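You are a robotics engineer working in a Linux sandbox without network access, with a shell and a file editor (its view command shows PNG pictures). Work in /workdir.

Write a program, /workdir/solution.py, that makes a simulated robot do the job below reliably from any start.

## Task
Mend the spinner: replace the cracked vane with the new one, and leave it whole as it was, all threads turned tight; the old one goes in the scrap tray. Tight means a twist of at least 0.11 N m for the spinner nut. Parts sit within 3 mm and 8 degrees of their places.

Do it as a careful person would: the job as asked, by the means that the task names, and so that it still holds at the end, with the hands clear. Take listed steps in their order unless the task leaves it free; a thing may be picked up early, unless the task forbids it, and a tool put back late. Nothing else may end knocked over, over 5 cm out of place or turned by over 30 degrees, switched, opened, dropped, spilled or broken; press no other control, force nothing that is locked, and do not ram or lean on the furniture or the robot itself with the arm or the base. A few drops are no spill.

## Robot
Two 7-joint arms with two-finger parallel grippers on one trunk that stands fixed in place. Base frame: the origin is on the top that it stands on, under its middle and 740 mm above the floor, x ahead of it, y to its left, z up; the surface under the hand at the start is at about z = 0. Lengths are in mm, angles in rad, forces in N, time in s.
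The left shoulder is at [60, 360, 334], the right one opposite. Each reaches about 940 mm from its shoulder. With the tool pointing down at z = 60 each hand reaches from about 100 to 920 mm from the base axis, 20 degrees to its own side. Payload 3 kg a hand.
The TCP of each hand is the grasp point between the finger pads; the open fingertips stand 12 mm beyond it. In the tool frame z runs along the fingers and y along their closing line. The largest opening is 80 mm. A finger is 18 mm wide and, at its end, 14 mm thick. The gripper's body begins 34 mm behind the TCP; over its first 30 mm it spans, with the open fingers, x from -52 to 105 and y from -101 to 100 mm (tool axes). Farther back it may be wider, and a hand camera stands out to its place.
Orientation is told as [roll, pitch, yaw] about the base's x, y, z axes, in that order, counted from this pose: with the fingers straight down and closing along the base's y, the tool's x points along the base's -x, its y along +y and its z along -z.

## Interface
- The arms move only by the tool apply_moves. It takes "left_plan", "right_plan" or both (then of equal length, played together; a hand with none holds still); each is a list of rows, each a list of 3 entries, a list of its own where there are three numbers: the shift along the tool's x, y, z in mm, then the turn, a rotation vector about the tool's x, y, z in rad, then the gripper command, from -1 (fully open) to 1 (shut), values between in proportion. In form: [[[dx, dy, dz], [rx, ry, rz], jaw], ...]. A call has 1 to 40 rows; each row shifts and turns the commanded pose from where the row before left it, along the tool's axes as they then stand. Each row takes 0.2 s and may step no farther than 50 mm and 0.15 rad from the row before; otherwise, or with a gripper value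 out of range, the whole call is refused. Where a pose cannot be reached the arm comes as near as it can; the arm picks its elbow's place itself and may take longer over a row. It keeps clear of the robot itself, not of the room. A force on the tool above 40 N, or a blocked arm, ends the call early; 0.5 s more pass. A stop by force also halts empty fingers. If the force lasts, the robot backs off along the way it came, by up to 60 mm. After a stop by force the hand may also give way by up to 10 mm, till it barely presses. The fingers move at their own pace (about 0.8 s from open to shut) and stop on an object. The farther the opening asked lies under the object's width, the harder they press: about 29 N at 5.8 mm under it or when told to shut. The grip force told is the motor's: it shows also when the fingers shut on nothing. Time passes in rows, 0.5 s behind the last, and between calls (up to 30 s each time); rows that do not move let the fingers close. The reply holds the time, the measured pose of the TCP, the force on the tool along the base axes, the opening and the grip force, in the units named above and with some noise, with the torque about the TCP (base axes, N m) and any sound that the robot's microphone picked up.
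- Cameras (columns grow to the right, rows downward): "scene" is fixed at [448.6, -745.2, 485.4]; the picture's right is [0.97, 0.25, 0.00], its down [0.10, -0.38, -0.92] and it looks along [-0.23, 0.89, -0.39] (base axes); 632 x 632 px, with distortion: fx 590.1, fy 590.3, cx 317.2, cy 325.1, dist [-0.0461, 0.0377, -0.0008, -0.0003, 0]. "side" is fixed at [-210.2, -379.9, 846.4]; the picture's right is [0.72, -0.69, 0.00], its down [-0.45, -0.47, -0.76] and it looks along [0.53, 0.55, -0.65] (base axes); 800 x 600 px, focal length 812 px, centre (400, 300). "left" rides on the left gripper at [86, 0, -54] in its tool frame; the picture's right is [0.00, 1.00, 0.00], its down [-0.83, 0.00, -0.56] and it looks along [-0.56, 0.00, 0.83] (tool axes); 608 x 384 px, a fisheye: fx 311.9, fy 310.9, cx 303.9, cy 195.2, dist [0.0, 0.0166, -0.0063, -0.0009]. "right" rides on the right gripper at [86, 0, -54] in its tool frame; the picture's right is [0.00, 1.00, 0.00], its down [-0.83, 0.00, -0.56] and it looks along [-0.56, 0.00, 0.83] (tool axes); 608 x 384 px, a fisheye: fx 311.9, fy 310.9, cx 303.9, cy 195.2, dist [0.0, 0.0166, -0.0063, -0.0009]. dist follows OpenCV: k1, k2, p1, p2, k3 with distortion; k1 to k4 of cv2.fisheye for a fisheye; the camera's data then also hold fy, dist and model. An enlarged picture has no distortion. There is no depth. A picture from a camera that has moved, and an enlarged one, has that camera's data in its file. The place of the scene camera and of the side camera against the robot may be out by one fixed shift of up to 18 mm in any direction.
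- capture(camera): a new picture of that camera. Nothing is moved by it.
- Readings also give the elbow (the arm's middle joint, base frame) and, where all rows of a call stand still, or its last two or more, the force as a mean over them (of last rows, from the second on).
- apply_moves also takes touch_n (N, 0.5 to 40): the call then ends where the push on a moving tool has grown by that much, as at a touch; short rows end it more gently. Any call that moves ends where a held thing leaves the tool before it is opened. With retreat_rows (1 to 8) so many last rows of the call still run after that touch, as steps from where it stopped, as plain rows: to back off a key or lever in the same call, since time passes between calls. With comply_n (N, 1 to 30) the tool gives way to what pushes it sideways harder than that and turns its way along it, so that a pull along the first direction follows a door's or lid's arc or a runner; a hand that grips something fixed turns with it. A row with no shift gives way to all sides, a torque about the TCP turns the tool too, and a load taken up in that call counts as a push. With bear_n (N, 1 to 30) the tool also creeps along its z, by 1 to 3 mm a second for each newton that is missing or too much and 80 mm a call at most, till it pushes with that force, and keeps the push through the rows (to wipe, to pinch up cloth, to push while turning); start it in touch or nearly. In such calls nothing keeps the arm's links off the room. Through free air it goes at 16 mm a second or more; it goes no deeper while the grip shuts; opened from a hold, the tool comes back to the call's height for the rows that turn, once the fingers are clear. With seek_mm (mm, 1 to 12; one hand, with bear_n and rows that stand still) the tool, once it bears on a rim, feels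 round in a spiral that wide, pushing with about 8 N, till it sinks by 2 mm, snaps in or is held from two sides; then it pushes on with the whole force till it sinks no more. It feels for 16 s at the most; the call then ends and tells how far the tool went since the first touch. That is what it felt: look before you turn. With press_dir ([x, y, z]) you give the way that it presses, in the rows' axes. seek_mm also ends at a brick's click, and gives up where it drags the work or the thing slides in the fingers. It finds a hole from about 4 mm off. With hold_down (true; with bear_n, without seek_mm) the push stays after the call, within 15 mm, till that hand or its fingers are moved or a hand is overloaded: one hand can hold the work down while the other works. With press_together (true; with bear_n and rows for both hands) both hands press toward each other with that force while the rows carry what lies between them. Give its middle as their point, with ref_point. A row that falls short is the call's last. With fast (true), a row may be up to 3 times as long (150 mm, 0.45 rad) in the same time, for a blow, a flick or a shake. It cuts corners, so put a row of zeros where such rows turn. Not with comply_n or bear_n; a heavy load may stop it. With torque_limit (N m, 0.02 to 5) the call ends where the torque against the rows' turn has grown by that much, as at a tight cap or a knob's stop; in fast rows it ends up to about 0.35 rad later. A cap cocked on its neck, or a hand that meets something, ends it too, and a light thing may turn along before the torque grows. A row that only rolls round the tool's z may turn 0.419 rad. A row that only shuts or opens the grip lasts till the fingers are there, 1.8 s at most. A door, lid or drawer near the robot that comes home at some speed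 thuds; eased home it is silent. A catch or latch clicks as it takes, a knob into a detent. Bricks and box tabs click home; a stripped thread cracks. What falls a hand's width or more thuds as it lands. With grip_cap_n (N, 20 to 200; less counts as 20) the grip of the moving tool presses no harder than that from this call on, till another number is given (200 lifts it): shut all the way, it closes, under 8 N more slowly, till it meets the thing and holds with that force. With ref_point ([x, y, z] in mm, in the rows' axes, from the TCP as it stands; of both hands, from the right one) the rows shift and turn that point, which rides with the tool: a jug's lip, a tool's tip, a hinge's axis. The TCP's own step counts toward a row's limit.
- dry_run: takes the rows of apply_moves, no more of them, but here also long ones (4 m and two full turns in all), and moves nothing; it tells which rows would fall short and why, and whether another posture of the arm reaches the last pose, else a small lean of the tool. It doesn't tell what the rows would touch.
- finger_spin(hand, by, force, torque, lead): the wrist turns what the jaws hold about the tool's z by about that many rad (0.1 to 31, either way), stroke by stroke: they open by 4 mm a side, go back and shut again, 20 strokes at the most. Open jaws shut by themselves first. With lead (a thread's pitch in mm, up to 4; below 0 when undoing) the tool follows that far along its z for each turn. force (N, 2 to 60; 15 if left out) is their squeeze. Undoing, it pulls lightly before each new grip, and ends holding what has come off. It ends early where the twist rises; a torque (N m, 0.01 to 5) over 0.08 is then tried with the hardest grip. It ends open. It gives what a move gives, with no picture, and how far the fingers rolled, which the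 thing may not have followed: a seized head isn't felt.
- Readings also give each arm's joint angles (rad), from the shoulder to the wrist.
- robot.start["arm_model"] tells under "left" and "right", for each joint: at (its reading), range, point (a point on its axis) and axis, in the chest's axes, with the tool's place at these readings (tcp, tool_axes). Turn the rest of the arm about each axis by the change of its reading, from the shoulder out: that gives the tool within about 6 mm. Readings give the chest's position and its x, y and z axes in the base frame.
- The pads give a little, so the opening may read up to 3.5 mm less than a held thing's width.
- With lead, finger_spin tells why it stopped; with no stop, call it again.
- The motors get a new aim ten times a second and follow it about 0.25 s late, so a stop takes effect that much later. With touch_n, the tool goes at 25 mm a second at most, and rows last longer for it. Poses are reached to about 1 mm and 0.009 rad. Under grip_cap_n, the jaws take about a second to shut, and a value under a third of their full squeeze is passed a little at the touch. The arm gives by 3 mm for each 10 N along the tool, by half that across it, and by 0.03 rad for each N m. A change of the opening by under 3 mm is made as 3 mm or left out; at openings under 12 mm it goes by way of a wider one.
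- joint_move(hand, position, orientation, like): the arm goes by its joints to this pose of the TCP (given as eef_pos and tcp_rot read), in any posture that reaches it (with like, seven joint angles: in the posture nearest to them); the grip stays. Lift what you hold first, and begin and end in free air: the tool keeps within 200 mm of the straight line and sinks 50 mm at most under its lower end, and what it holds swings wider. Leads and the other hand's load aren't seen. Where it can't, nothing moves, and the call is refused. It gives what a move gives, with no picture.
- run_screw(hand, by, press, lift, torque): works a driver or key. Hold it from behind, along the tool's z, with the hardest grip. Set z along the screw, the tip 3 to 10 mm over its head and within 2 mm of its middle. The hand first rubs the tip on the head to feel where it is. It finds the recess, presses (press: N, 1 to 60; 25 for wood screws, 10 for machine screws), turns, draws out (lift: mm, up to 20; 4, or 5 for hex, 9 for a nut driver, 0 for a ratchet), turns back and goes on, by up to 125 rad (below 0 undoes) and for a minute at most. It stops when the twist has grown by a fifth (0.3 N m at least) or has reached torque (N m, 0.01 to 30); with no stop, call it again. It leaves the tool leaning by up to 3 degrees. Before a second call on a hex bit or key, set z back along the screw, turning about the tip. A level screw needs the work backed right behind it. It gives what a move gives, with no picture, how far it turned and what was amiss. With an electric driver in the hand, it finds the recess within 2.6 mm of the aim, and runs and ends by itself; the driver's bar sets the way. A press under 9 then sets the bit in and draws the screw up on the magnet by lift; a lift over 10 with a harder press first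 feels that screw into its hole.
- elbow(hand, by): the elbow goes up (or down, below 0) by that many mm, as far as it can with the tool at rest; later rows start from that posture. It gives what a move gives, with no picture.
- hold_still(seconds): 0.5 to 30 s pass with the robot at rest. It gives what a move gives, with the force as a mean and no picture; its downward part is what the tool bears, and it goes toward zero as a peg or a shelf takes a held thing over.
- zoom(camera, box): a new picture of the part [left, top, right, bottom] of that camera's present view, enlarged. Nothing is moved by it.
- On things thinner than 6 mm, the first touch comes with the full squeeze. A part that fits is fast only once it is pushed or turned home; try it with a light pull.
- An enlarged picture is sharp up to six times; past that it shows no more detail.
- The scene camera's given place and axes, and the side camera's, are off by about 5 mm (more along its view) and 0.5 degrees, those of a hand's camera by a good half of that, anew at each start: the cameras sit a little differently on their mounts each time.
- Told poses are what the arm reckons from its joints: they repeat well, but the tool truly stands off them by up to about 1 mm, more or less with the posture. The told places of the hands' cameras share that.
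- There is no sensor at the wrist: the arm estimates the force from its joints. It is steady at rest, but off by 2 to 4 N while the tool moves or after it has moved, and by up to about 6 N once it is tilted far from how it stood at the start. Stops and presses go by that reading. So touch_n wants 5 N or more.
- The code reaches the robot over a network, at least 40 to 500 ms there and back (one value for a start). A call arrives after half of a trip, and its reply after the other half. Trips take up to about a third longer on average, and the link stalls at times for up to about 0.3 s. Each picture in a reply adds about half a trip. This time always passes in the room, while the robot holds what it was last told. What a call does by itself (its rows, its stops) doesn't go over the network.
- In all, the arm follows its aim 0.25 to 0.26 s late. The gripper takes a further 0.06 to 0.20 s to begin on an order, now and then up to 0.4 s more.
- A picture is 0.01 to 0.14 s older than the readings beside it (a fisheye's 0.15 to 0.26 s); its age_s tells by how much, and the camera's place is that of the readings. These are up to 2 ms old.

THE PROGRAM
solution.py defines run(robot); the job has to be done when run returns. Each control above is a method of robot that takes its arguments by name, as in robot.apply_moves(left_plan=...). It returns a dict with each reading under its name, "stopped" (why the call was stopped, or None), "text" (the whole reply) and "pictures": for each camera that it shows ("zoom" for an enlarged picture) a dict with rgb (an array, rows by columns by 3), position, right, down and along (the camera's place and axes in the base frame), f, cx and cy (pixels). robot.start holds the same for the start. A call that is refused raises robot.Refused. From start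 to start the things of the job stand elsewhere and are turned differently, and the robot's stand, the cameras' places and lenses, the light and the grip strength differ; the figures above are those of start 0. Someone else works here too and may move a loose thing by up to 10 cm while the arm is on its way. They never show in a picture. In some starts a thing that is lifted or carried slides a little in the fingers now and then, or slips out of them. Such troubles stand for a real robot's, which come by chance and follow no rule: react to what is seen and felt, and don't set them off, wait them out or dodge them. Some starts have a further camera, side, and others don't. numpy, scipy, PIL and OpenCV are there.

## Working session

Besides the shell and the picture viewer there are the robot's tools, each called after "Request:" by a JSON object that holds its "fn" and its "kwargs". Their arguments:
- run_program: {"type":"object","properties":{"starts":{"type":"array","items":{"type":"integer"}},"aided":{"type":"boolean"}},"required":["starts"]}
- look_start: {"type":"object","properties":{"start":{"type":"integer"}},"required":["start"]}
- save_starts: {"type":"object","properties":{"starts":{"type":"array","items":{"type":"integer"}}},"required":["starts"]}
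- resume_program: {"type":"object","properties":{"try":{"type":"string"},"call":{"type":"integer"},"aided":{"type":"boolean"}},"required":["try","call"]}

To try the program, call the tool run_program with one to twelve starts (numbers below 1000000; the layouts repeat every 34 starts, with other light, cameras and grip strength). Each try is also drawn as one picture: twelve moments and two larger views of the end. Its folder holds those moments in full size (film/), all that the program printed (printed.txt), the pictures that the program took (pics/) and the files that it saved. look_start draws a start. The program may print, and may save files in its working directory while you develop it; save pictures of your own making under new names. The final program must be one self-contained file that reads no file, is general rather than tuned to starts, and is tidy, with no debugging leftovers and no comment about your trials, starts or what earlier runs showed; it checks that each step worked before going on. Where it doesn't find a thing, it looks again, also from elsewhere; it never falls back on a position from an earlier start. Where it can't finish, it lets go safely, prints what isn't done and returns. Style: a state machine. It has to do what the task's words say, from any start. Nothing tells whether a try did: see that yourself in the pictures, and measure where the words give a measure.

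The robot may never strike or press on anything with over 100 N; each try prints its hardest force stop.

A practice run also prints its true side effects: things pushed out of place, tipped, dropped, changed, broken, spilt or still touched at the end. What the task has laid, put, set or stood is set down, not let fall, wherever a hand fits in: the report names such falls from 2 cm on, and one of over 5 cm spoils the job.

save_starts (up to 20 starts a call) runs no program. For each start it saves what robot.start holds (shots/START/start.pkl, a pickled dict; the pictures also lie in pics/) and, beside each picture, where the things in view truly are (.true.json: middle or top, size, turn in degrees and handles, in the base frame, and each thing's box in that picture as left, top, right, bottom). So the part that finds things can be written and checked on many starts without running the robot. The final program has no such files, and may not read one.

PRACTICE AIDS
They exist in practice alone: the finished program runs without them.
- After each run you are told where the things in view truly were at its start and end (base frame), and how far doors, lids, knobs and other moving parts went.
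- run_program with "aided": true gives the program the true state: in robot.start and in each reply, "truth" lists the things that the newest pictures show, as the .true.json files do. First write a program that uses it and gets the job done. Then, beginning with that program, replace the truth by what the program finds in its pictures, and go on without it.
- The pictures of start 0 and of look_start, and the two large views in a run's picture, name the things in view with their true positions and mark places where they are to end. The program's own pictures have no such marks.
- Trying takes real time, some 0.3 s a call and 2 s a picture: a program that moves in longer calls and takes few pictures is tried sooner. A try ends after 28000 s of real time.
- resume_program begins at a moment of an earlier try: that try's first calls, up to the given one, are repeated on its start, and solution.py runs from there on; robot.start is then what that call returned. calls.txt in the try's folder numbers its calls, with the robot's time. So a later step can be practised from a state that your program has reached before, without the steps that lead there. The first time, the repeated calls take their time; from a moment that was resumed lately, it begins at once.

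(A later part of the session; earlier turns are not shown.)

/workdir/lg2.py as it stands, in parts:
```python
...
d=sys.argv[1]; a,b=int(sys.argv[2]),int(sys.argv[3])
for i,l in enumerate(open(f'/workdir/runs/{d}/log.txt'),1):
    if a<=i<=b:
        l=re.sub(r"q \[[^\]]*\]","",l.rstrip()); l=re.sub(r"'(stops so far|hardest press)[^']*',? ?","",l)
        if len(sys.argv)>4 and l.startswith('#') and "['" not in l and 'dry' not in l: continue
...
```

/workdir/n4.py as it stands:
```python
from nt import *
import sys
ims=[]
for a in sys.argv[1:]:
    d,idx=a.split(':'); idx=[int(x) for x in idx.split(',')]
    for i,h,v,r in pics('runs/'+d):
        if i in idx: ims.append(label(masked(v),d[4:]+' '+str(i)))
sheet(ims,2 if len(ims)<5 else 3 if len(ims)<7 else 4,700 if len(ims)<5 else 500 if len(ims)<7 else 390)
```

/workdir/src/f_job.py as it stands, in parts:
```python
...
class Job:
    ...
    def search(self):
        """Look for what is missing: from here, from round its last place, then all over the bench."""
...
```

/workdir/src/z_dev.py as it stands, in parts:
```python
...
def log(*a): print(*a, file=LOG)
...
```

Request:
{"fn": "run_program", "kwargs": {"starts": [68,69,70,71,72,73,74,75,76,77,78,79], "aided": true}}

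```text
start 68: the program ran to its end; ended at 620 s after 327 calls; force stops 0; side effects: none; picture: runs/020_start68/film.png
truly, at the start (base frame, mm): spinner foot middle [260.0, 123.0, 108.0], turned -63.0 degrees; red vane middle [260.0, 123.0, 62.0], turned -63.0 degrees; vane spacer middle [260.0, 123.0, 89.0], turned -63.0 degrees; new vane middle [314.0, 359.0, 29.0], turned -87.0 degrees; vane spacer middle [260.0, 123.0, 143.0], turned -63.0 degrees; green vane middle [260.0, 123.0, 170.0], turned -63.0 degrees; thrust washer middle [260.0, 123.0, 194.0], turned -63.0 degrees; spinner nut middle [260.0, 123.0, 208.0], turned -63.0 degrees; cracked vane middle [260.0, 123.0, 116.0], turned -63.0 degrees; scrap top [346.0, -153.0, 4.0], turned -104.0 degrees; spinner leaflet middle [571.0, 103.0, 133.0], turned -88.0 degrees
truly, at the end (base frame, mm): spinner foot middle [262.0, 124.0, 108.0], turned -66.0 degrees; red vane middle [262.0, 124.0, 62.0], turned -66.0 degrees; vane spacer middle [262.0, 124.0, 89.0], turned -66.0 degrees; new vane middle [262.0, 124.0, 116.0], turned -63.0 degrees; vane spacer middle [262.0, 124.0, 143.0], turned -64.0 degrees; green vane middle [262.0, 124.0, 170.0], turned -64.0 degrees; thrust washer middle [262.0, 124.0, 194.0], turned -40.0 degrees; spinner nut middle [262.0, 124.0, 208.0], turned 164.0 degrees; cracked vane middle [351.0, -153.0, 24.0], turned -60.0 degrees; scrap top [346.0, -153.0, 4.0], turned -104.0 degrees; vane board middle [313.0, 359.0, 12.0], turned -88.0 degrees
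set_down: the washer slipped out of the fingers
approach: the right arm fell short
set_down: the cracked vane slipped out of the fingers
scrap: the cracked vane slipped out of the fingers
fit: the nut did not slide down the rod
fit: the nut did not slide down the rod
The spinner is mended.

start 69: the program ran to its end; ended at 602 s after 313 calls; force stops 0; side effects: none; picture: runs/020_start69/film.png
truly, at the start (base frame, mm): spinner foot middle [140.0, 107.0, 108.0], turned -147.0 degrees; red vane middle [140.0, 107.0, 62.0], turned -147.0 degrees; vane spacer middle [140.0, 107.0, 89.0], turned -147.0 degrees; new vane middle [311.0, 339.0, 29.0], turned -91.0 degrees; vane spacer middle [140.0, 107.0, 143.0], turned -147.0 degrees; green vane middle [140.0, 107.0, 170.0], turned -147.0 degrees; thrust washer middle [140.0, 107.0, 194.0], turned -147.0 degrees; spinner nut middle [140.0, 107.0, 208.0], turned -147.0 degrees; cracked vane middle [140.0, 107.0, 116.0], turned -147.0 degrees; scrap top [337.0, -178.0, 4.0], turned -94.0 degrees; spinner leaflet middle [553.0, 69.0, 133.0], turned -91.0 degrees
truly, at the end (base frame, mm): spinner foot middle [143.0, 107.0, 108.0], turned -158.0 degrees; red vane middle [143.0, 107.0, 62.0], turned -158.0 degrees; vane spacer middle [143.0, 107.0, 89.0], turned -158.0 degrees; new vane middle [144.0, 107.0, 116.0], turned -158.0 degrees; vane spacer middle [143.0, 107.0, 143.0], turned -146.0 degrees; green vane middle [143.0, 107.0, 170.0], turned -158.0 degrees; thrust washer middle [143.0, 107.0, 194.0], turned -161.0 degrees; spinner nut middle [143.0, 107.0, 208.0], turned -139.0 degrees; cracked vane middle [341.0, -175.0, 24.0], turned -80.0 degrees; scrap top [337.0,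 -178.0, 4.0], turned -94.0 degrees; vane board middle [311.0, 339.0, 12.0], turned -91.0 degrees
set_down: the green vane slipped out of the fingers
set_down: the spacer slipped out of the fingers
fit: the washer slipped out of the fingers
The spinner is mended.

start 70: the program ran to its end; ended at 270 s after 220 calls; force stops 0; side effects: none; picture: runs/020_start70/film.png
truly, at the start (base frame, mm): spinner foot middle [240.0, 89.0, 108.0], turned -108.0 degrees; red vane middle [240.0, 89.0, 62.0], turned -108.0 degrees; vane spacer middle [240.0, 89.0, 89.0], turned -108.0 degrees; new vane middle [323.0, 350.0, 29.0], turned -90.0 degrees; vane spacer middle [240.0, 89.0, 143.0], turned -108.0 degrees; green vane middle [240.0, 89.0, 170.0], turned -108.0 degrees; thrust washer middle [240.0, 89.0, 194.0], turned -108.0 degrees; spinner nut middle [240.0, 89.0, 208.0], turned -108.0 degrees; cracked vane middle [240.0, 89.0, 116.0], turned -108.0 degrees; scrap top [315.0, -176.0, 4.0], turned -60.0 degrees; spinner leaflet middle [569.0, 84.0, 133.0], turned -90.0 degrees; vane board middle [322.0, 350.0, 12.0], turned -90.0 degrees; scrap tray middle [315.0, -176.0, 15.0], turned -60.0 degrees
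truly, at the end (base frame, mm): spinner foot middle [238.0, 88.0, 108.0], turned -104.0 degrees; red vane middle [238.0, 88.0, 62.0], turned -104.0 degrees; vane spacer middle [238.0, 88.0, 89.0], turned -104.0 degrees; new vane middle [323.0, 350.0, 29.0], turned -90.0 degrees; vane spacer middle [238.0, 88.0, 143.0], turned -104.0 degrees; green vane middle [238.0, 88.0, 170.0], turned -104.0 degrees; thrust washer middle [230.0, 62.0, 184.0], turned -122.0 degrees; spinner nut middle [525.0, -274.0, 7.0], turned -43.0 degrees; cracked vane middle [238.0, 88.0, 116.0], turned -104.0 degrees; scrap top [315.0, -176.0, 4.0], turned -60.0 degrees; vane board middle [322.0, 350.0, 12.0], turned -90.0 degrees
set_down: the washer slipped out of the fingers
grasp: the fingers did not close on the washer
The washer is nowhere to be seen.
Not done: the cracked vane is not in the scrap tray; the new vane is not in its place; the washer is not in its place; the nut is not screwed tight

start 71: the program ran to its end; ended at 663 s after 375 calls; force stops 0; side effects: none; picture: runs/020_start71/film.png
truly, at the start (base frame, mm): spinner foot middle [299.0, 27.0, 108.0], turned -114.0 degrees; red vane middle [299.0, 27.0, 62.0], turned -114.0 degrees; vane spacer middle [299.0, 27.0, 89.0], turned -114.0 degrees; new vane middle [323.0, 324.0, 29.0], turned -89.0 degrees; vane spacer middle [299.0, 27.0, 143.0], turned -114.0 degrees; green vane middle [299.0, 27.0, 170.0], turned -114.0 degrees; thrust washer middle [299.0, 27.0, 194.0], turned -114.0 degrees; spinner nut middle [299.0, 27.0, 208.0], turned -114.0 degrees; cracked vane middle [299.0, 27.0, 116.0], turned -114.0 degrees; scrap top [299.0, -219.0, 4.0], turned -122.0 degrees;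 spinner leaflet middle [574.0, 64.0, 133.0], turned -89.0 degrees
truly, at the end (base frame, mm): spinner foot middle [297.0, 28.0, 108.0], turned -115.0 degrees; red vane middle [297.0, 28.0, 62.0], turned -115.0 degrees; vane spacer middle [297.0, 28.0, 89.0], turned -115.0 degrees; new vane middle [297.0, 28.0, 116.0], turned -115.0 degrees; vane spacer middle [297.0, 28.0, 143.0], turned 143.0 degrees; green vane middle [297.0, 28.0, 170.0], turned -115.0 degrees; thrust washer middle [297.0, 28.0, 194.0], turned -113.0 degrees; spinner nut middle [297.0, 28.0, 208.0], turned -39.0 degrees; cracked vane middle [308.0, -223.0, 24.0], turned 110.0 degrees; scrap top [299.0, -220.0, 4.0], turned -122.0 degrees; vane board middle [322.0, 325.0, 12.0], turned -89.0 degrees; scrap tray middle [299.0, -220.0, 15.0], turned -122.0 degrees
scrap: the cracked vane slipped out of the fingers
set_down: the spacer slipped out of the fingers
fit: the spacer slipped out of the fingers
The spinner is mended.

start 72: the program ran to its end; ended at 560 s after 314 calls; force stops 1, the hardest at 40 N; side effects: none; picture: runs/020_start72/film.png
truly, at the start (base frame, mm): spinner foot middle [204.0, 71.0, 108.0], turned -126.0 degrees; red vane middle [204.0, 71.0, 62.0], turned -126.0 degrees; vane spacer middle [204.0, 71.0, 89.0], turned -126.0 degrees; new vane middle [316.0, 349.0, 29.0], turned -89.0 degrees; vane spacer middle [204.0, 71.0, 143.0], turned -126.0 degrees; green vane middle [204.0, 71.0, 170.0], turned -126.0 degrees; thrust washer middle [204.0, 71.0, 194.0], turned -126.0 degrees; spinner nut middle [204.0, 71.0, 208.0], turned -126.0 degrees; cracked vane middle [204.0, 71.0, 116.0], turned -126.0 degrees; scrap top [343.0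, -211.0, 4.0], turned -79.0 degrees; spinner leaflet middle [568.0, 89.0, 133.0], turned -89.0 degrees; vane board middle [316.0, 349.0, 12.0], turned -89.0 degrees
truly, at the end (base frame, mm): spinner foot middle [203.0, 70.0, 108.0], turned -128.0 degrees; red vane middle [203.0, 70.0, 62.0], turned -128.0 degrees; vane spacer middle [203.0, 70.0, 89.0], turned -128.0 degrees; new vane middle [203.0, 70.0, 116.0], turned -128.0 degrees; vane spacer middle [203.0, 70.0, 143.0], turned -118.0 degrees; green vane middle [203.0, 70.0, 170.0], turned -129.0 degrees; thrust washer middle [203.0, 70.0, 194.0], turned -146.0 degrees; spinner nut middle [203.0, 70.0, 208.0], turned -54.0 degrees; cracked vane middle [350.0, -207.0, 24.0], turned -80.0 degrees; scrap top [343.0, -211.0, 4.0], turned -79.0 degrees; vane board middle [316.0, 349.0, 12.0], turned -89.0 degrees; scrap tray middle [343.0, -211.0, 15.0], turned -79.0 degrees
set_down: the nut slipped out of the fingers
grasp: stopped in row 1 (right hand): the force on the tool passed its limit at 40 N (the readings are from after the stop); the commanded pose is now the measured one
fit: the washer slipped out of the fingers
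fit: the nut slipped out of the fingers
The spinner is mended.

start 73: the program ran to its end; ended at 661 s after 373 calls; force stops 1, the hardest at 40 N; side effects: none; picture: runs/020_start73/film.png
truly, at the start (base frame, mm): spinner foot middle [204.0, 32.0, 108.0], turned -112.0 degrees; red vane middle [204.0, 32.0, 62.0], turned -112.0 degrees; vane spacer middle [204.0, 32.0, 89.0], turned -112.0 degrees; new vane middle [296.0, 325.0, 29.0], turned -86.0 degrees; vane spacer middle [204.0, 32.0, 143.0], turned -112.0 degrees; green vane middle [204.0, 32.0, 170.0], turned -112.0 degrees; thrust washer middle [204.0, 32.0, 194.0], turned -112.0 degrees; spinner nut middle [204.0, 32.0, 208.0], turned -112.0 degrees; cracked vane middle [204.0, 32.0, 116.0], turned -112.0 degrees; scrap top [307.0, -193.0, 4.0], turned -84.0 degrees; spinner leaflet middle [561.0, 78.0, 133.0], turned -86.0 degrees; scrap tray middle [307.0, -193.0, 15.0], turned -84.0 degrees
truly, at the end (base frame, mm): spinner foot middle [203.0, 34.0, 108.0], turned -108.0 degrees; red vane middle [202.0, 34.0, 62.0], turned -108.0 degrees; vane spacer middle [202.0, 34.0, 89.0], turned -108.0 degrees; new vane middle [203.0, 33.0, 116.0], turned -108.0 degrees; vane spacer middle [202.0, 33.0, 143.0], turned -42.0 degrees; green vane middle [203.0, 33.0, 170.0], turned -108.0 degrees; thrust washer middle [202.0, 33.0, 194.0], turned -166.0 degrees; spinner nut middle [203.0, 34.0, 208.0], turned -70.0 degrees; cracked vane middle [309.0, -191.0, 24.0], turned -40.0 degrees; scrap top [307.0, -193.0, 4.0], turned -84.0 degrees; vane board middle [296.0, 326.0, 12.0], turned -86.0 degrees
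set_down: the nut slipped out of the fingers
set_down: the cracked vane slipped out of the fingers
fit: the spacer slipped out of the fingers
grasp: the fingers did not close on the spacer
grasp: stopped in row 5 (right hand): the force on the tool changed by as much as was asked; the commanded pose now lies on the row's line, as far along as the tool got
grasp: stopped in row 5 (right hand): the force on the tool changed by as much as was asked; the commanded pose now lies on the row's line, as far along as the tool got
grasp: stopped in row 5 (right hand): the force on the tool passed its limit at 40 N (the readings are from after the stop); the commanded pose is now the measured one
fit: the nut did not slide down the rod
The spinner is mended.

start 74: the program ran to its end; ended at 671 s after 346 calls; force stops 0; side effects: none; picture: runs/020_start74/film.png
truly, at the start (base frame, mm): spinner foot middle [200.0, 71.0, 108.0], turned -107.0 degrees; red vane middle [200.0, 71.0, 62.0], turned -107.0 degrees; vane spacer middle [200.0, 71.0, 89.0], turned -107.0 degrees; new vane middle [296.0, 308.0, 29.0], turned -85.0 degrees; vane spacer middle [200.0, 71.0, 143.0], turned -107.0 degrees; green vane middle [200.0, 71.0, 170.0], turned -107.0 degrees; thrust washer middle [200.0, 71.0, 194.0], turned -107.0 degrees; spinner nut middle [200.0, 71.0, 208.0], turned -107.0 degrees; cracked vane middle [200.0, 71.0, 116.0], turned -107.0 degrees; scrap top [317.0, -212.0, 4.0], turned -99.0 degrees; spinner leaflet middle [563.0, 63.0, 133.0], turned -85.0 degrees
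truly, at the end (base frame, mm): spinner foot middle [199.0, 69.0, 108.0], turned -105.0 degrees; red vane middle [199.0, 69.0, 62.0], turned -105.0 degrees; vane spacer middle [199.0, 69.0, 89.0], turned -105.0 degrees; new vane middle [199.0, 70.0, 116.0], turned -104.0 degrees; vane spacer middle [199.0, 69.0, 143.0], turned -123.0 degrees; green vane middle [199.0, 70.0, 170.0], turned -102.0 degrees; thrust washer middle [199.0, 70.0, 194.0], turned 12.0 degrees; spinner nut middle [199.0, 69.0, 208.0], turned -39.0 degrees; cracked vane middle [317.0, -217.0, 14.0], turned -139.0 degrees; scrap top [317.0, -212.0, 4.0], turned -99.0 degrees; vane board middle [296.0, 308.0, 12.0], turned -85.0 degrees; scrap tray middle [317.0, -212.0, 15.0], turned -99.0 degrees
set_down: the washer slipped out of the fingers
grasp: the fingers did not close on the washer
scrap: the cracked vane slipped out of the fingers
grasp: stopped in row 5 (left hand): the force on the tool changed by as much as was asked; the commanded pose now lies on the row's line, as far along as the tool got
fit: the washer slipped out of the fingers
grasp: the fingers did not close on the washer
The spinner is mended.

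start 75: the program ran to its end; ended at 547 s after 301 calls; force stops 0; side effects: none; picture: runs/020_start75/film.png
truly, at the start (base frame, mm): spinner foot middle [240.0, 86.0, 108.0], turned -97.0 degrees; red vane middle [240.0, 86.0, 62.0], turned -97.0 degrees; vane spacer middle [240.0, 86.0, 89.0], turned -97.0 degrees; new vane middle [311.0, 314.0, 29.0], turned -87.0 degrees; vane spacer middle [240.0, 86.0, 143.0], turned -97.0 degrees; green vane middle [240.0, 86.0, 170.0], turned -97.0 degrees; thrust washer middle [240.0, 86.0, 194.0], turned -97.0 degrees; spinner nut middle [240.0, 86.0, 208.0], turned -97.0 degrees; cracked vane middle [240.0, 86.0, 116.0], turned -97.0 degrees; scrap top [318.0, -193.0, 4.0], turned -97.0 degrees; spinner leaflet middle [568.0, 59.0, 133.0], turned -88.0 degrees
truly, at the end (base frame, mm): spinner foot middle [240.0, 88.0, 108.0], turned -100.0 degrees; red vane middle [240.0, 88.0, 62.0], turned -100.0 degrees; vane spacer middle [240.0, 88.0, 89.0], turned -100.0 degrees; new vane middle [240.0, 87.0, 116.0], turned -100.0 degrees; vane spacer middle [240.0, 87.0, 143.0], turned -71.0 degrees; green vane middle [240.0, 87.0, 170.0], turned -100.0 degrees; thrust washer middle [240.0, 87.0, 194.0], turned -146.0 degrees; spinner nut middle [240.0, 88.0, 208.0], turned 84.0 degrees; cracked vane middle [324.0, -190.0, 24.0], turned -49.0 degrees; scrap top [318.0, -193.0, 4.0], turned -97.0 degrees; vane board middle [310.0, 314.0, 12.0], turned -88.0 degrees
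set_down: the washer slipped out of the fingers
fit: the spacer slipped out of the fingers
fit: the washer did not slide down the rod
The spinner is mended.

start 76: the program ran to its end; ended at 669 s after 393 calls; force stops 0; side effects: none; picture: runs/020_start76/film.png
truly, at the start (base frame, mm): spinner foot middle [176.0, 124.0, 108.0], turned -113.0 degrees; red vane middle [176.0, 124.0, 62.0], turned -113.0 degrees; vane spacer middle [176.0, 124.0, 89.0], turned -113.0 degrees; new vane middle [312.0, 335.0, 29.0], turned -89.0 degrees; vane spacer middle [176.0, 124.0, 143.0], turned -113.0 degrees; green vane middle [176.0, 124.0, 170.0], turned -113.0 degrees; thrust washer middle [176.0, 124.0, 194.0], turned -113.0 degrees; spinner nut middle [176.0, 124.0, 208.0], turned -113.0 degrees; cracked vane middle [176.0, 124.0, 116.0], turned -113.0 degrees; scrap top [319.0, -215.0, 4.0], turned -82.0 degrees; spinner leaflet middle [563.0, 74.0, 133.0], turned -89.0 degrees; vane board middle [312.0, 335.0, 12.0], turned -89.0 degrees
truly, at the end (base frame, mm): spinner foot middle [176.0, 122.0, 108.0], turned -110.0 degrees; red vane middle [176.0, 123.0, 62.0], turned -110.0 degrees; vane spacer middle [176.0, 123.0, 89.0], turned -110.0 degrees; new vane middle [176.0, 122.0, 116.0], turned -110.0 degrees; vane spacer middle [176.0, 122.0, 143.0], turned -90.0 degrees; green vane middle [176.0, 122.0, 170.0], turned -110.0 degrees; thrust washer middle [176.0, 122.0, 194.0], turned -132.0 degrees; spinner nut middle [176.0, 122.0, 208.0], turned -74.0 degrees; cracked vane middle [323.0, -211.0, 24.0], turned -45.0 degrees; scrap top [319.0, -215.0, 4.0], turned -82.0 degrees; vane board middle [312.0, 335.0, 12.0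], turned -89.0 degrees; scrap tray middle [319.0, -215.0, 15.0], turned -82.0 degrees
set_down: the spacer slipped out of the fingers
fit: the new vane slipped out of the fingers
set_down: the new vane slipped out of the fingers
read: the left arm fell short
set_down: stopped in row 6 (left hand): the arm was blocked (forearm on something outside); the commanded pose is now the measured one
The spinner is mended.

start 77: the program ran to its end; ended at 671 s after 331 calls; force stops 0; side effects: none; picture: runs/020_start77/film.png
truly, at the start (base frame, mm): spinner foot middle [299.0, 78.0, 108.0], turned -41.0 degrees; red vane middle [299.0, 78.0, 62.0], turned -41.0 degrees; vane spacer middle [299.0, 78.0, 89.0], turned -41.0 degrees; new vane middle [320.0, 367.0, 29.0], turned -93.0 degrees; vane spacer middle [299.0, 78.0, 143.0], turned -41.0 degrees; green vane middle [299.0, 78.0, 170.0], turned -41.0 degrees; thrust washer middle [299.0, 78.0, 194.0], turned -41.0 degrees; spinner nut middle [299.0, 78.0, 208.0], turned -41.0 degrees; cracked vane middle [299.0, 78.0, 116.0], turned -41.0 degrees; scrap top [333.0, -170.0, 4.0], turned -100.0 degrees; spinner leaflet middle [549.0, 86.0, 133.0], turned -94.0 degrees; scrap tray middle [333.0, -170.0, 15.0], turned -100.0 degrees
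truly, at the end (base frame, mm): spinner foot middle [298.0, 79.0, 108.0], turned -40.0 degrees; red vane middle [298.0, 79.0, 62.0], turned -40.0 degrees; vane spacer middle [298.0, 79.0, 89.0], turned -40.0 degrees; new vane middle [298.0, 79.0, 116.0], turned 140.0 degrees; vane spacer middle [299.0, 79.0, 143.0], turned 68.0 degrees; green vane middle [298.0, 79.0, 170.0], turned -37.0 degrees; thrust washer middle [298.0, 79.0, 194.0], turned -57.0 degrees; spinner nut middle [298.0, 79.0, 208.0], turned 65.0 degrees; cracked vane middle [339.0, -170.0, 24.0], turned -49.0 degrees; scrap top [333.0, -170.0, 4.0], turned -100.0 degrees; vane board middle [320.0, 367.0, 12.0], turned -94.0 degrees
set_down: the spacer slipped out of the fingers
set_down: the cracked vane slipped out of the fingers
set_down: the spacer slipped out of the fingers
fit: the spinner is not to be seen from here
The spinner is mended.

start 78: the program ran to its end; ended at 788 s after 476 calls; force stops 0; side effects: none; picture: runs/020_start78/film.png
truly, at the start (base frame, mm): spinner foot middle [281.0, 0.0, 108.0], turned -146.0 degrees; red vane middle [281.0, 0.0, 62.0], turned -146.0 degrees; vane spacer middle [281.0, 0.0, 89.0], turned -146.0 degrees; new vane middle [313.0, 354.0, 29.0], turned -90.0 degrees; vane spacer middle [281.0, 0.0, 143.0], turned -146.0 degrees; green vane middle [281.0, 0.0, 170.0], turned -146.0 degrees; thrust washer middle [281.0, 0.0, 194.0], turned -146.0 degrees; spinner nut middle [281.0, 0.0, 208.0], turned -146.0 degrees; cracked vane middle [281.0, 0.0, 116.0], turned -146.0 degrees; scrap top [310.0, -206.0, 4.0], turned -84.0 degrees; spinner leaflet middle [558.0, 88.0, 133.0], turned -90.0 degrees
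truly, at the end (base frame, mm): spinner foot middle [282.0, 0.0, 108.0], turned -143.0 degrees; red vane middle [282.0, 0.0, 62.0], turned -143.0 degrees; vane spacer middle [282.0, 0.0, 89.0], turned -143.0 degrees; new vane middle [282.0, 0.0, 116.0], turned -143.0 degrees; vane spacer middle [282.0, 0.0, 143.0], turned -143.0 degrees; green vane middle [349.0, -78.0, 11.0], turned 160.0 degrees; thrust washer middle [201.0, 175.0, 5.0], turned -131.0 degrees; spinner nut middle [325.0, 150.0, 7.0], turned -27.0 degrees; cracked vane middle [313.0, -204.0, 24.0], turned 140.0 degrees; scrap top [310.0, -207.0, 4.0], turned -84.0 degrees; vane board middle [312.0, 354.0, 12.0], turned -90.0 degrees; scrap tray middle [310.0, -207.0, 15.0], turned -84.0 degrees
set_down: the nut slipped out of the fingers
fit: the green vane slipped out of the fingers
grasp: the green vane is not between the fingers
grasp: the green vane is not between the fingers
grasp: the green vane is not between the fingers
grasp: the green vane is not between the fingers
grasp: stopped in row 5 (left hand): the force on the tool changed by as much as was asked; the commanded pose now lies on the row's line, as far along as the tool got
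grasp: the green vane is not between the fingers
grasp: stopped in row 5 (right hand): the force on the tool changed by as much as was asked; the commanded pose now lies on the row's line, as far along as the tool got
grasp: stopped in row 5 (left hand): the force on the tool changed by as much as was asked; the commanded pose now lies on the row's line, as far along as the tool got
grasp: stopped in row 5 (left hand): the force on the tool changed by as much as was asked; the commanded pose now lies on the row's line, as far along as the tool got
grasp: the green vane is not between the fingers
grasp: stopped in row 3 (right hand): the arm was blocked (forearm on something outside); the commanded pose is now the measured one
grasp: the green vane is not between the fingers
grasp: stopped in row 5 (left hand): the force on the tool changed by as much as was asked; the commanded pose now lies on the row's line, as far along as the tool got
grasp: stopped in row 3 (right hand): the arm was blocked (forearm on something outside); the commanded pose is now the measured one
grasp: stopped in row 5 (left hand): the force on the tool changed by as much as was asked; the commanded pose now lies on the row's line, as far along as the tool got
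grasp: stopped in row 3 (right hand): the arm was blocked (forearm on something outside); the commanded pose is now the measured one
grasp: stopped in row 5 (left hand): the force on the tool changed by as much as was asked; the commanded pose now lies on the row's line, as far along as the tool got
grasp: stopped in row 5 (right hand): the force on the tool changed by as much as was asked; the commanded pose now lies on the row's line, as far along as the tool got
Not done: the green vane is not in its place; the washer is not in its place; the nut is not screwed tight

start 79: the program ran to its end; ended at 889 s after 472 calls; force stops 0; side effects: none; picture: runs/020_start79/film.png
truly, at the start (base frame, mm): spinner foot middle [227.0, 20.0, 108.0], turned -28.0 degrees; red vane middle [227.0, 20.0, 62.0], turned -28.0 degrees; vane spacer middle [227.0, 20.0, 89.0], turned -28.0 degrees; new vane middle [339.0, 329.0, 29.0], turned -94.0 degrees; vane spacer middle [227.0, 20.0, 143.0], turned -28.0 degrees; green vane middle [227.0, 20.0, 170.0], turned -28.0 degrees; thrust washer middle [227.0, 20.0, 194.0], turned -28.0 degrees; spinner nut middle [227.0, 20.0, 208.0], turned -28.0 degrees; cracked vane middle [227.0, 20.0, 116.0], turned -28.0 degrees; scrap top [293.0, -176.0, 4.0], turned -89.0 degrees; spinner leaflet middle [565.0, 45.0, 133.0], turned -94.0 degrees
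truly, at the end (base frame, mm): spinner foot middle [226.0, 20.0, 108.0], turned -29.0 degrees; red vane middle [227.0, 20.0, 62.0], turned -29.0 degrees; vane spacer middle [227.0, 20.0, 89.0], turned -29.0 degrees; new vane middle [227.0, 20.0, 116.0], turned -29.0 degrees; vane spacer middle [226.0, 20.0, 143.0], turned -2.0 degrees; green vane middle [227.0, 20.0, 170.0], turned -29.0 degrees; thrust washer middle [227.0, 20.0, 194.0], turned 31.0 degrees; spinner nut middle [226.0, 20.0, 208.0], turned 53.0 degrees; cracked vane middle [294.0, -178.0, 24.0], turned -32.0 degrees; scrap top [293.0, -176.0, 4.0], turned -89.0 degrees; vane board middle [339.0, 329.0, 12.0], turned -94.0 degrees
fit: the new vane slipped out of the fingers
fit: the new vane slipped out of the fingers
set_down: the new vane slipped out of the fingers
The spinner is mended.
```

```bash
cd /workdir && cat > tq.py <<'E'
import sys,re
# tq.py run pattern before after [max]: compact context round log lines matching pattern
d,pat=sys.argv[1:3]; b,a,m=[int(x) for x in (sys.argv[3:]+['6','3','3'][len(sys.argv)-3:])]
L=[]
for l in open(f'/workdir/runs/{d}/log.txt'):
    l=re.sub(r"q \[[^\]]*\]","",l.rstrip()); l=re.sub(r"'(stops so far|hardest press)[^']*',? ?","",l); l=re.sub(r"(stopped in row \d+) \((left|right) hand\)","\\1",l)
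    l=re.sub(r"(changed by|was blocked \(\w+|passed its).*","\\1",l); l=re.sub(r" M -?[\d.]+","",l); l=re.sub(r'^(#\d+) [\d.]+',r'\1',l)
    L.append(l.replace('spinner ','').replace(' vane','').replace(', ',' ').replace('the force on the tool ','').strip()[:170])
idx=[i for i,l in enumerate(L) if re.search(pat,l)][:m]; keep=sorted({j for i in idx for j in range(max(0,i-b),min(len(L),i+a+1))}); last=-2
for j in keep:
    if j!=last+1: print('...')
    print(L[j]); last=j
E
python3 tq.py 020_start78 'TROUBLE the green' 8 1 3; python3 tq.py 020_start78 'TROUBLE stopped' 7 0 6 | grep -v "^== \|^!!"
```

```text
...
== lift green
#188 l [251.0 175.8 85.7] [-0.005 0.785 -0.356] F [0.3 1.1 -2.6] o 20.8
>> green [250 176 64 -120 0]
plan ('left' 0.4 [[284 -1 191 -43 45]])
== fit green
INJECT slip green 15 of 18
#190 l [301.1 -20.0 272.5] [0.0 0.789 -0.754] F [-0.8 1.0 -1.8] o 29.8  ['heard: thud']
>> green [354 -74 11 152 90]
!! TROUBLE the green slipped out of the fingers
== recover green
...
#203 r [351.8 -76.6 71.0] [0.007 0.002 2.648] F [-0.3 0.7 -0.8] o 34.0
#204 r [363.2 -57.9 65.1] [0.0 -0.435 1.25] F [-0.1 0.3 1.7] o 34.0
@205 locate green [344.7 -90.6 10.8] y-28.4 t89.9 ERR [0.3 1.0 -0.2] true tilt 90 score 0.34 sh [0.2 0.18 0.6]
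== grasp green
#206 r [363.0 -57.6 64.2] [0.002 -0.398 1.248] F [-0.2 -0.2 1.1] o 34.0
#207 r [363.5 -56.3 65.3] [0.002 -0.398 1.248] F [-0.9 -0.6 0.8] o 34.0
#208 r [364.0 -56.5 15.0] [-0.007 -0.396 1.251] F [-0.8 0.1 1.5] o 34.0
@209 locate green [370.6 -106.1 11.4] y-34.7 t90.7 ERR [28.0 -15.7 0.1] true tilt 90 score 0.00 sh [0.03 0.01 0.02]
!! TROUBLE the green is not between the fingers
== recover green
...
#222 r [361.4 -58.3 66.6] [0.003 -0.433 1.258] F [-1.0 0.5 0.6] o 34.0
@223 locate green [344.9 -90.4 10.7] y-27.9 t89.9 ERR [0.3 1.3 -0.3] true tilt 90 score 0.36 sh [0.24 0.24 0.61]
== grasp green
#224 r [361.7 -56.1 66.4] [0.005 -0.433 1.258] F [-1.2 -0.1 0.8] o 34.0
#225 r [362.8 -56.7 66.6] [0.005 -0.433 1.258] F [-1.7 0.4 0.9] o 34.0
#226 r [363.1 -56.2 66.6] [-0.009 -0.438 1.263] F [-2.0 0.4 0.8] o 34.0
#227 r [363.3 -55.5 16.7] [0.002 -0.442 1.251] F [-1.6 0.2 1.1] o 34.0
@228 locate green [369.6 -98.2 10.1] y-36.9 t89.9 ERR [27.6 -8.2 -0.9] true tilt 90 score 0.00 sh [0.02 0.01 0.03]
!! TROUBLE the green is not between the fingers
== recover green
...
#278 l [257.0 6.6 289.9] [0.002 0.592 -1.047] F [0.1 1.3 -1.4] o 36.8
#279 l [361.9 -62.7 66.4] [-0.002 0.525 -1.715] F [-2.5 0.9 0.3] o 36.8
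@280 locate green [344.5 -92.6 9.9] y-27.9 t90.8 ERR [-0.2 -0.9 -1.4] true tilt 90 score 0.38 sh [0.5 0.36 0.53]
#281 l [362.0 -62.5 66.3] [0.0 0.489 -1.705] F [-2.1 -0.7 -0.3] o 36.8
#282 l [362.3 -62.3 66.1] [-0.002 0.485 -1.705] F [-1.9 -0.1 0.1] o 36.8
#283 l [363.3 -62.8 29.0] [-0.005 0.485 -1.716] F [-2.5 1.4 1.5] o 36.8  ['stopped in row 5: changed by
...
@310 locate green [344.4 -91.0 10.3] y-28.0 t89.6 ERR [-0.2 0.7 -0.6] true tilt 90 score 0.53 sh [0.34 0.25 0.73]
#311 r [361.8 -60.7 62.2] [-0.003 -0.005 1.433] F [-0.4 0.0 0.5] o 37.0
#312 r [361.8 -60.8 63.1] [0.004 -0.011 1.435] F [-0.3 0.2 -0.2] o 37.0
#313 r [361.8 -60.8 63.1] [0.004 -0.01 1.433] F [-0.2 0.1 -0.2] o 37.0
#314 r [362.1 -61.0 26.9] [0.0 -0.005 1.433] F [0.1 0.1 2.6] o 37.2  ['stopped in row 5: changed by
>> green [353 -75 11 152 89]
...
#320 l [399.8 400.6 400.1] [0.0 0.52 -0.002] F [0.2 -0.3 -0.9] o 36.8
#321 l [361.1 -60.3 66.3] [0.0 0.525 -1.711] F [-1.5 -0.2 -0.5] o 36.8
@322 locate green [344.5 -93.3 10.1] y-27.7 t91.1 ERR [0.8 -0.6 -1.3] true tilt 90 score 0.39 sh [0.45 0.44 0.52]
#323 l [362.5 -62.0 66.2] [0.004 0.499 -1.702] F [-2.3 0.2 -0.1] o 36.8
#324 l [362.0 -62.6 66.2] [-0.002 0.491 -1.705] F [-3.0 1.1 0.9] o 36.8
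#325 l [363.0 -63.7 28.9] [-0.005 0.49 -1.707] F [-2.0 -1.1 3.2] o 36.8  ['stopped in row 5: changed by
...
#329 l [362.2 -62.9 98.2] [0.005 0.496 -1.7] F [-2.2 0.4 -0.5] o 36.8
#330 l [362.6 -57.8 66.1] [0.002 0.527 -1.702] F [-2.6 0.6 0.8] o 36.8
@331 locate green [344.4 -92.9 10.0] y-27.8 t90.6 ERR [0.7 -1.2 -1.2] true tilt 90 score 0.39 sh [0.59 0.42 0.51]
#332 l [362.8 -58.0 66.2] [0.007 0.534 -1.7] F [-2.4 -0.3 1.3] o 36.8
#333 l [363.7 -58.4 23.7] [-0.005 0.537 -1.705] F [-2.6 0.3 -0.8] o 36.8  ['stopped in row 5: changed by
>> green [352 -75 11 154 90]
...
#386 r [361.2 -56.5 65.6] [0.001 -0.211 1.468] F [-1.4 0.0 -0.3] o 37.0
@387 locate green [342.4 -89.5 7.9] y-28.3 t87.6 ERR [-0.0 3.1 -2.3] true tilt 90 score 0.31 sh [0.2 0.22 0.64]
#388 r [361.1 -58.1 65.7] [0.002 -0.232 1.415] F [-0.6 1.3 -0.3] o 37.0
#389 r [361.6 -56.9 65.6] [0.002 -0.23 1.417] F [-0.8 0.6 -0.7] o 37.0
#390 r [361.6 -57.1 65.6] [0.002 -0.23 1.417] F [-0.9 0.5 -0.7] o 37.0
#391 r [361.6 -57.0 45.2] [0.004 -0.23 1.426] F [0.1 0.0 0.5] o 37.0  ['the right forearm leant on something up to 13 N' 'stopped in row 3: the arm was blocked (forearm
...
@412 locate green [343.7 -93.7 10.2] y-25.7 t90.8 ERR [0.3 -0.7 -1.1] true tilt 90 score 0.38 sh [0.59 0.45 0.51]
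#413 l [361.1 -57.8 65.9] [0.003 0.512 -1.668] F [-3.2 -0.1 -1.1] o 36.8  []
#414 l [361.1 -57.8 65.8] [0.003 0.512 -1.668] F [-3.2 -0.3 -1.0] o 36.8  []
#415 l [360.4 -58.7 65.8] [0.003 0.512 -1.668] F [-2.7 0.3 -0.6] o 36.8  []
#416 l [361.3 -58.6 24.4] [-0.003 0.512 -1.676] F [-2.3 0.6 -0.5] o 36.8  ['stopped in row 5: changed by
>> green [351 -76 11 156 90]
```

```bash
cd /workdir && rm -f my/s1.png; python3 n4.py 020_start78:205,209,280,310; python3 - <<'E'
import re
for l in open('/workdir/runs/020_start78/log.txt'):
    if 'match scrap' in l: print(l[:140].strip())
E
grep -A400 "INJECT slip green" runs/020_start78/log.txt | grep "plan (" | sed 's/, / /g' | cut -c9-60 | paste -s | cut -c1-1500
```

```text
@7 match scrap tray [318.0, -203.8, 0.0] y-84.2 t0.0 ERR [8.0, 2.2, 0.0] -0.2 score 0.44 sh [0.11, 0.16, 0.66]
@113 match scrap tray [314.4, -203.7, 0.0] y-83.3 t0.0 ERR [4.4, 2.3, 0.0] 0.7 score 0.21 sh [0.1, 0.06, 0.61]
('right' 30.1 [[354 -74 73 151 0]])	('right' 39.7 [[364 -57 16 71 -25]])	('left' 0.0 [[299 -14 290 -60 10]])	('right' 42.3 [[363 -58 16 72 -25]])	('left' 0.1 [[344 -2 290 -90 10]])	('right' 44.3 [[363 -58 16 72 -25]])	('left' 0.2 [[267 -48 290 -30 10]])	('right' 46.4 [[363 -58 16 72 -25]])	('left' 0.2 [[257 7 290 -60 34]])	('left' 47.3 [[362 -62 17 -98 30]])	('right' 48.6 [[363 -58 16 72 -25]])	('left' 0.1 [[403 83 290 -30 10]])	('right' 48.5 [[363 -62 13 82 0]])	('left' 49.4 [[362 -62 17 -98 30]])	('left' 41.8 [[363 -59 17 -98 30]])	('right' 50.5 [[363 -58 16 72 -25]])	('left' 1.3 [[277 339 290 0 34]])	('left' 0.5 [[435 416 290 -60 10]])	('left' 0.8 [[239 -171 290 -90 10]])	('right' 0.4 [[436 -334 290 60 10]])	('right' 0.5 [[260 -553 290 -60 34]])	('right' 0.3 [[394 -519 290 0 10]])	('left' 0.2 [[271 20 290 -30 34]])	('right' 44.2 [[361 -57 15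 84 -12]])	('right' 51.7 [[361 -58 16 72 -25]])	('left' 0.1 [[435 116 290 -60 10]])	('left' 43.5 [[361 -58 17 -96 30]])	('right' 46.4 [[361 -58 15 84 -12]])	('left' 45.3 [[359 -58 17 -94 30]])	('right' 48.4 [[360 -58 15 86 -12]])	('left' 47.3 [[358 -59 17 -94 30]])	('right' 46.6 [[359 -58 13 88 0]])
```

View /workdir/my/s1.png

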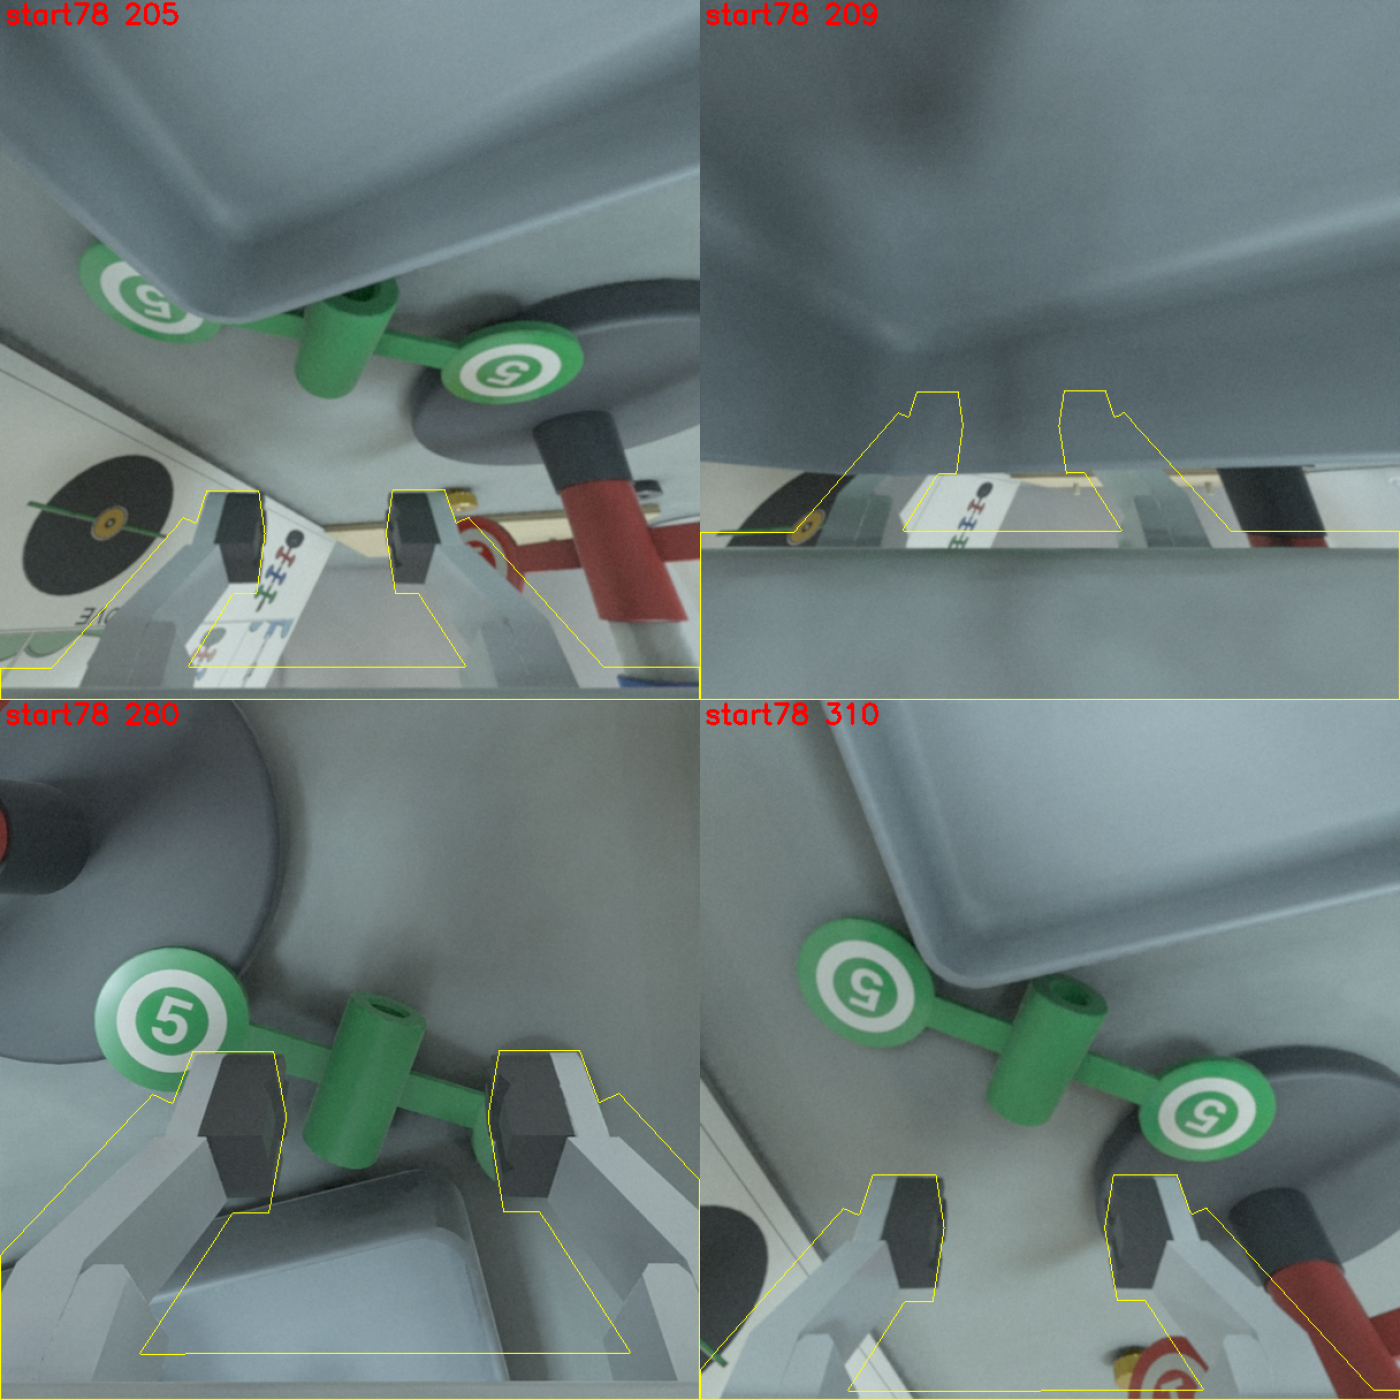

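```bash
cd /workdir && grep -h -A1 "forearm" runs/020_start7[68]/log.txt | grep -v "^!!\|^--\|^==" | cut -c1-190 | sed 's/, / /g'; python3 tq.py 020_start76 'TROUBLE (stopped|the left)' 6 1 3; python3 tq.py 020_start72 'TROUBLE stopped' 12 1 1;  python3 tq.py 020_start73 'TROUBLE (stopped|the fingers)' 7 1 4 | grep -v "^== \|^!!"
```

```text
#204 354.2 l [518.4 374.2 148.7] [-0.007 0.004 -1.742] F [-0.1 -1.1 0.7] M 0.02 o 36.6 q [-1.5 0.8 1.5 2.4 -1.1 1.0 -1.0] ['the left forearm leant on something up to 21 N' 'sto
      >> new vane [527 428 150 -99 90]
#205 357.2 l [517.9 374.6 340.1] [0.002 0.005 -1.746] F [1.0 -1.6 -1.7] M -0.03 o 36.6 q [-1.8 0.8 2.0 2.3 -0.8 1.4 -1.2] ['the left forearm leant on something up to 19 N' 'sto
      >> new vane [527 429 342 -99 90]
#391 651.5 r [361.6 -57.0 45.2] [0.004 -0.23 1.426] F [0.1 0.0 0.5] M -0.08 o 37.0 q [0.5 0.4 0.4 2.6 0.9 -0.0 -1.5] ['the right forearm leant on something up to 13 N' 'stops s
#392 652.3 r [361.6 -57.0 45.1] [0.004 -0.23 1.426] F [0.1 0.1 0.5] M -0.07 o 37.0 q [0.5 0.4 0.4 2.6 0.9 -0.0 -1.5] ['the right forearm leant on something up to 4 N' 'stops so
#393 653.6 r [361.2 -57.3 100.1] [0.004 -0.23 1.424] F [-0.6 0.1 -1.7] M 0.05 o 37.0 q [0.6 0.1 0.2 2.7 0.7 0.2 -1.3] ['the right forearm leant on something up to 5 N' 'stops s
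#428 706.6 r [358.8 -57.5 43.8] [-0.002 -0.234 1.503] F [0.4 -0.2 1.4] M 0.19 o 37.0 q [0.5 0.4 0.4 2.6 0.9 -0.0 -1.6] ['the right forearm leant on something up to 12 N' 'stops
#451 744.7 r [358.6 -57.8 44.5] [0.0 -0.21 1.494] F [-0.7 -0.1 -0.8] M 0.12 o 37.0 q [0.6 0.3 0.3 2.6 0.8 0.0 -1.5] ['the right forearm leant on something up to 13 N' 'stops so
#452 745.6 r [358.6 -57.8 44.5] [0.0 -0.21 1.494] F [-0.8 -0.1 -0.8] M 0.12 o 37.0 q [0.6 0.3 0.3 2.6 0.8 0.0 -1.5] ['the right forearm leant on something up to 8 N' 'stops so 
#453 746.9 r [357.8 -58.3 99.9] [0.0 -0.21 1.494] F [-0.1 0.6 -1.7] M 0.1 o 37.0 q [0.7 0.1 0.2 2.7 0.6 0.2 -1.3] ['the right forearm leant on something up to 8 N' 'stops so fa
      >> vane spacer [282 0 143 -143 0]
...
@184 locate new [335.8 -221.0 43.6] y-43.9 t178.1 ERR [48.2 66.5 -0.4] true tilt 90 score 0.00 sh [0.12 0.17 0.24]
@185 locate new [314.9 -332.4 -0.5] y-82.2 t86.1 ERR [7.1 -48.1 -23.2] true tilt 90 score 0.00 sh [0.13 0.11 0.27]
== read new
#186 r [400.1 -400.1 399.8] [0.0 0.517 0.0] F [0.3 -0.3 -0.7] o 32.0
plan ('left' 15.1 [[270 -288 79 8 0]])
#188 l [265.4 -285.9 75.8] [0.007 0.009 0.133] F [1.3 -1.0 0.8] o 32.7
!! TROUBLE the left arm fell short
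== recover new
...
plan ('left' 30.5 [[516 375 11 -100 0]])
== set_down new
#203 l [517.7 373.6 242.6] [-0.004 0.003 -1.744] F [0.3 -1.2 0.2] o 36.6
>> new [527 427 244 -99 90]
#204 l [518.4 374.2 148.7] [-0.007 0.004 -1.742] F [-0.1 -1.1 0.7] o 36.6  ['the left forearm leant on something up to 21 N' 'stopped in row 6: the arm was blocked (forea
>> new [527 428 150 -99 90]
!! TROUBLE stopped in row 6: the arm was blocked (forearm
== recover new
...
#194 r [399.7 -400.2 400.0] [-0.002 0.52 -0.002] F [-1.8 -1.7 -0.7] o 37.6
#195 r [223.5 -75.5 61.1] [-0.002 0.009 1.756] F [-0.8 -0.3 2.8] o 37.6
@196 locate washer [225.9 -74.9 1.2] y40.0 t0.5 ERR [-0.1 0.1 0.7] score 0.62 sh [0.22 0.22 0.74]
== grasp washer
#197 r [224.5 -75.2 60.5] [0.0 -0.001 1.747] F [-0.5 -0.1 2.4] o 37.6
#198 r [225.5 -75.2 61.7] [0.0 0.0 1.745] F [-0.7 -0.2 1.8] o 37.6
#199 r [225.3 -74.2 61.7] [0.0 0.0 1.747] F [-0.3 -0.7 1.9] o 37.6
#200 r [226.1 -74.1 13.7] [0.0 -0.001 1.745] F [-1.6 0.3 2.5] o 37.6
@201 locate washer [225.4 -74.9 0.5] y40.0 t0.6 ERR [-0.6 0.1 0.0] score 0.32 sh [0.91 0.34]
#202 r [224.6 -74.5 13.5] [0.0 0.0 1.745] F [-1.0 0.4 2.1] o 37.6
#203 r [226.1 -74.2 13.5] [0.0 0.0 1.745] F [-1.9 0.1 1.6] o 37.6
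#204 r [225.0 -74.2 12.8] [0.0 0.0 1.745] F [-1.2 0.1 1.8] o 37.6  ['stopped in row 1: passed its
!! TROUBLE stopped in row 1: passed its
== recover washer
...
@180 align True [202.8 33.7 0.0] y72.9 t0.0 ERR [-0.2 0.7 0.0] -0.1 sh [0.56 0.78]
@181 tip None [203.7 33.4 0.0] y72.9 t0.0 ERR [0.7 0.4 0.0] -0.1 sh [0.53]
#182 l [205.7 32.5 272.9] [-0.002 0.791 -0.822] F [-0.3 -0.2 -0.2] o 25.9
#183 l [204.7 32.3 273.2] [0.0 0.779 -0.82] F [-0.1 -0.1 -0.5] o 25.9
#184 l [204.7 31.7 152.1] [0.002 0.782 -0.829] F [-0.8 -0.9 -0.2] o 25.9
#185 l [204.6 31.6 152.2] [0.0 0.78 -0.829] F [-0.9 -0.9 -0.1] o 8.8
...
#196 r [289.0 205.5 67.5] [0.0 0.52 1.845] F [-0.4 -2.7 1.1] o 31.8
@197 locate spacer [293.4 199.2 9.8] y37.9 t89.4 ERR [-0.9 0.7 0.8] true tilt 90 score 0.47 sh [0.79 0.8 0.59]
#198 r [287.7 206.1 68.1] [-0.003 0.511 1.881] F [0.1 -2.9 0.0] o 31.8
#199 r [289.2 206.1 66.4] [-0.002 0.511 1.881] F [-0.5 -2.6 0.7] o 31.8
#200 r [288.1 206.2 66.8] [0.002 0.52 1.883] F [-0.1 -3.0 0.0] o 31.8
#201 r [288.9 206.4 23.8] [0.0 0.52 1.882] F [-1.3 -3.3 2.1] o 31.8  ['stopped in row 5: changed by
...
#206 r [288.6 205.1 63.3] [0.002 0.002 1.712] F [0.4 -2.3 0.8] o 31.8
@207 locate spacer [284.8 209.9 10.2] y37.9 t90.4 ERR [-0.9 0.4 1.1] true tilt 90 score 0.54 sh [0.83 0.82 0.66]
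#208 r [288.6 205.0 63.1] [0.002 0.002 1.714] F [0.1 -2.4 0.9] o 31.8
#209 r [289.4 205.6 62.9] [0.004 0.002 1.703] F [-0.3 -2.4 0.6] o 31.8
#210 r [289.0 205.8 63.3] [-0.005 0.002 1.714] F [-0.1 -2.4 0.7] o 31.8
#211 r [289.4 206.1 21.1] [-0.003 0.002 1.711] F [-0.6 -1.7 0.9] o 31.8  ['stopped in row 5: changed by
...
#216 r [289.1 204.9 63.7] [0.005 0.002 1.71] F [-0.3 -2.0 -1.1] o 31.8
@217 locate spacer [285.3 210.1 10.2] y38.3 t90.1 ERR [-0.4 0.6 1.2] true tilt 90 score 0.56 sh [0.84 0.86 0.65]
#218 r [288.7 205.9 63.9] [-0.003 0.003 1.71] F [-0.1 -1.8 -1.0] o 31.8
#219 r [288.9 205.7 63.9] [-0.003 0.003 1.71] F [-0.2 -1.7 -0.9] o 31.8
#220 r [289.9 205.7 62.6] [-0.003 0.003 1.71] F [-0.8 -1.3 -0.4] o 31.8
#221 r [289.7 205.6 21.3] [0.005 0.001 1.719] F [-1.2 -0.9 1.1] o 31.6  ['stopped in row 5: passed its
```

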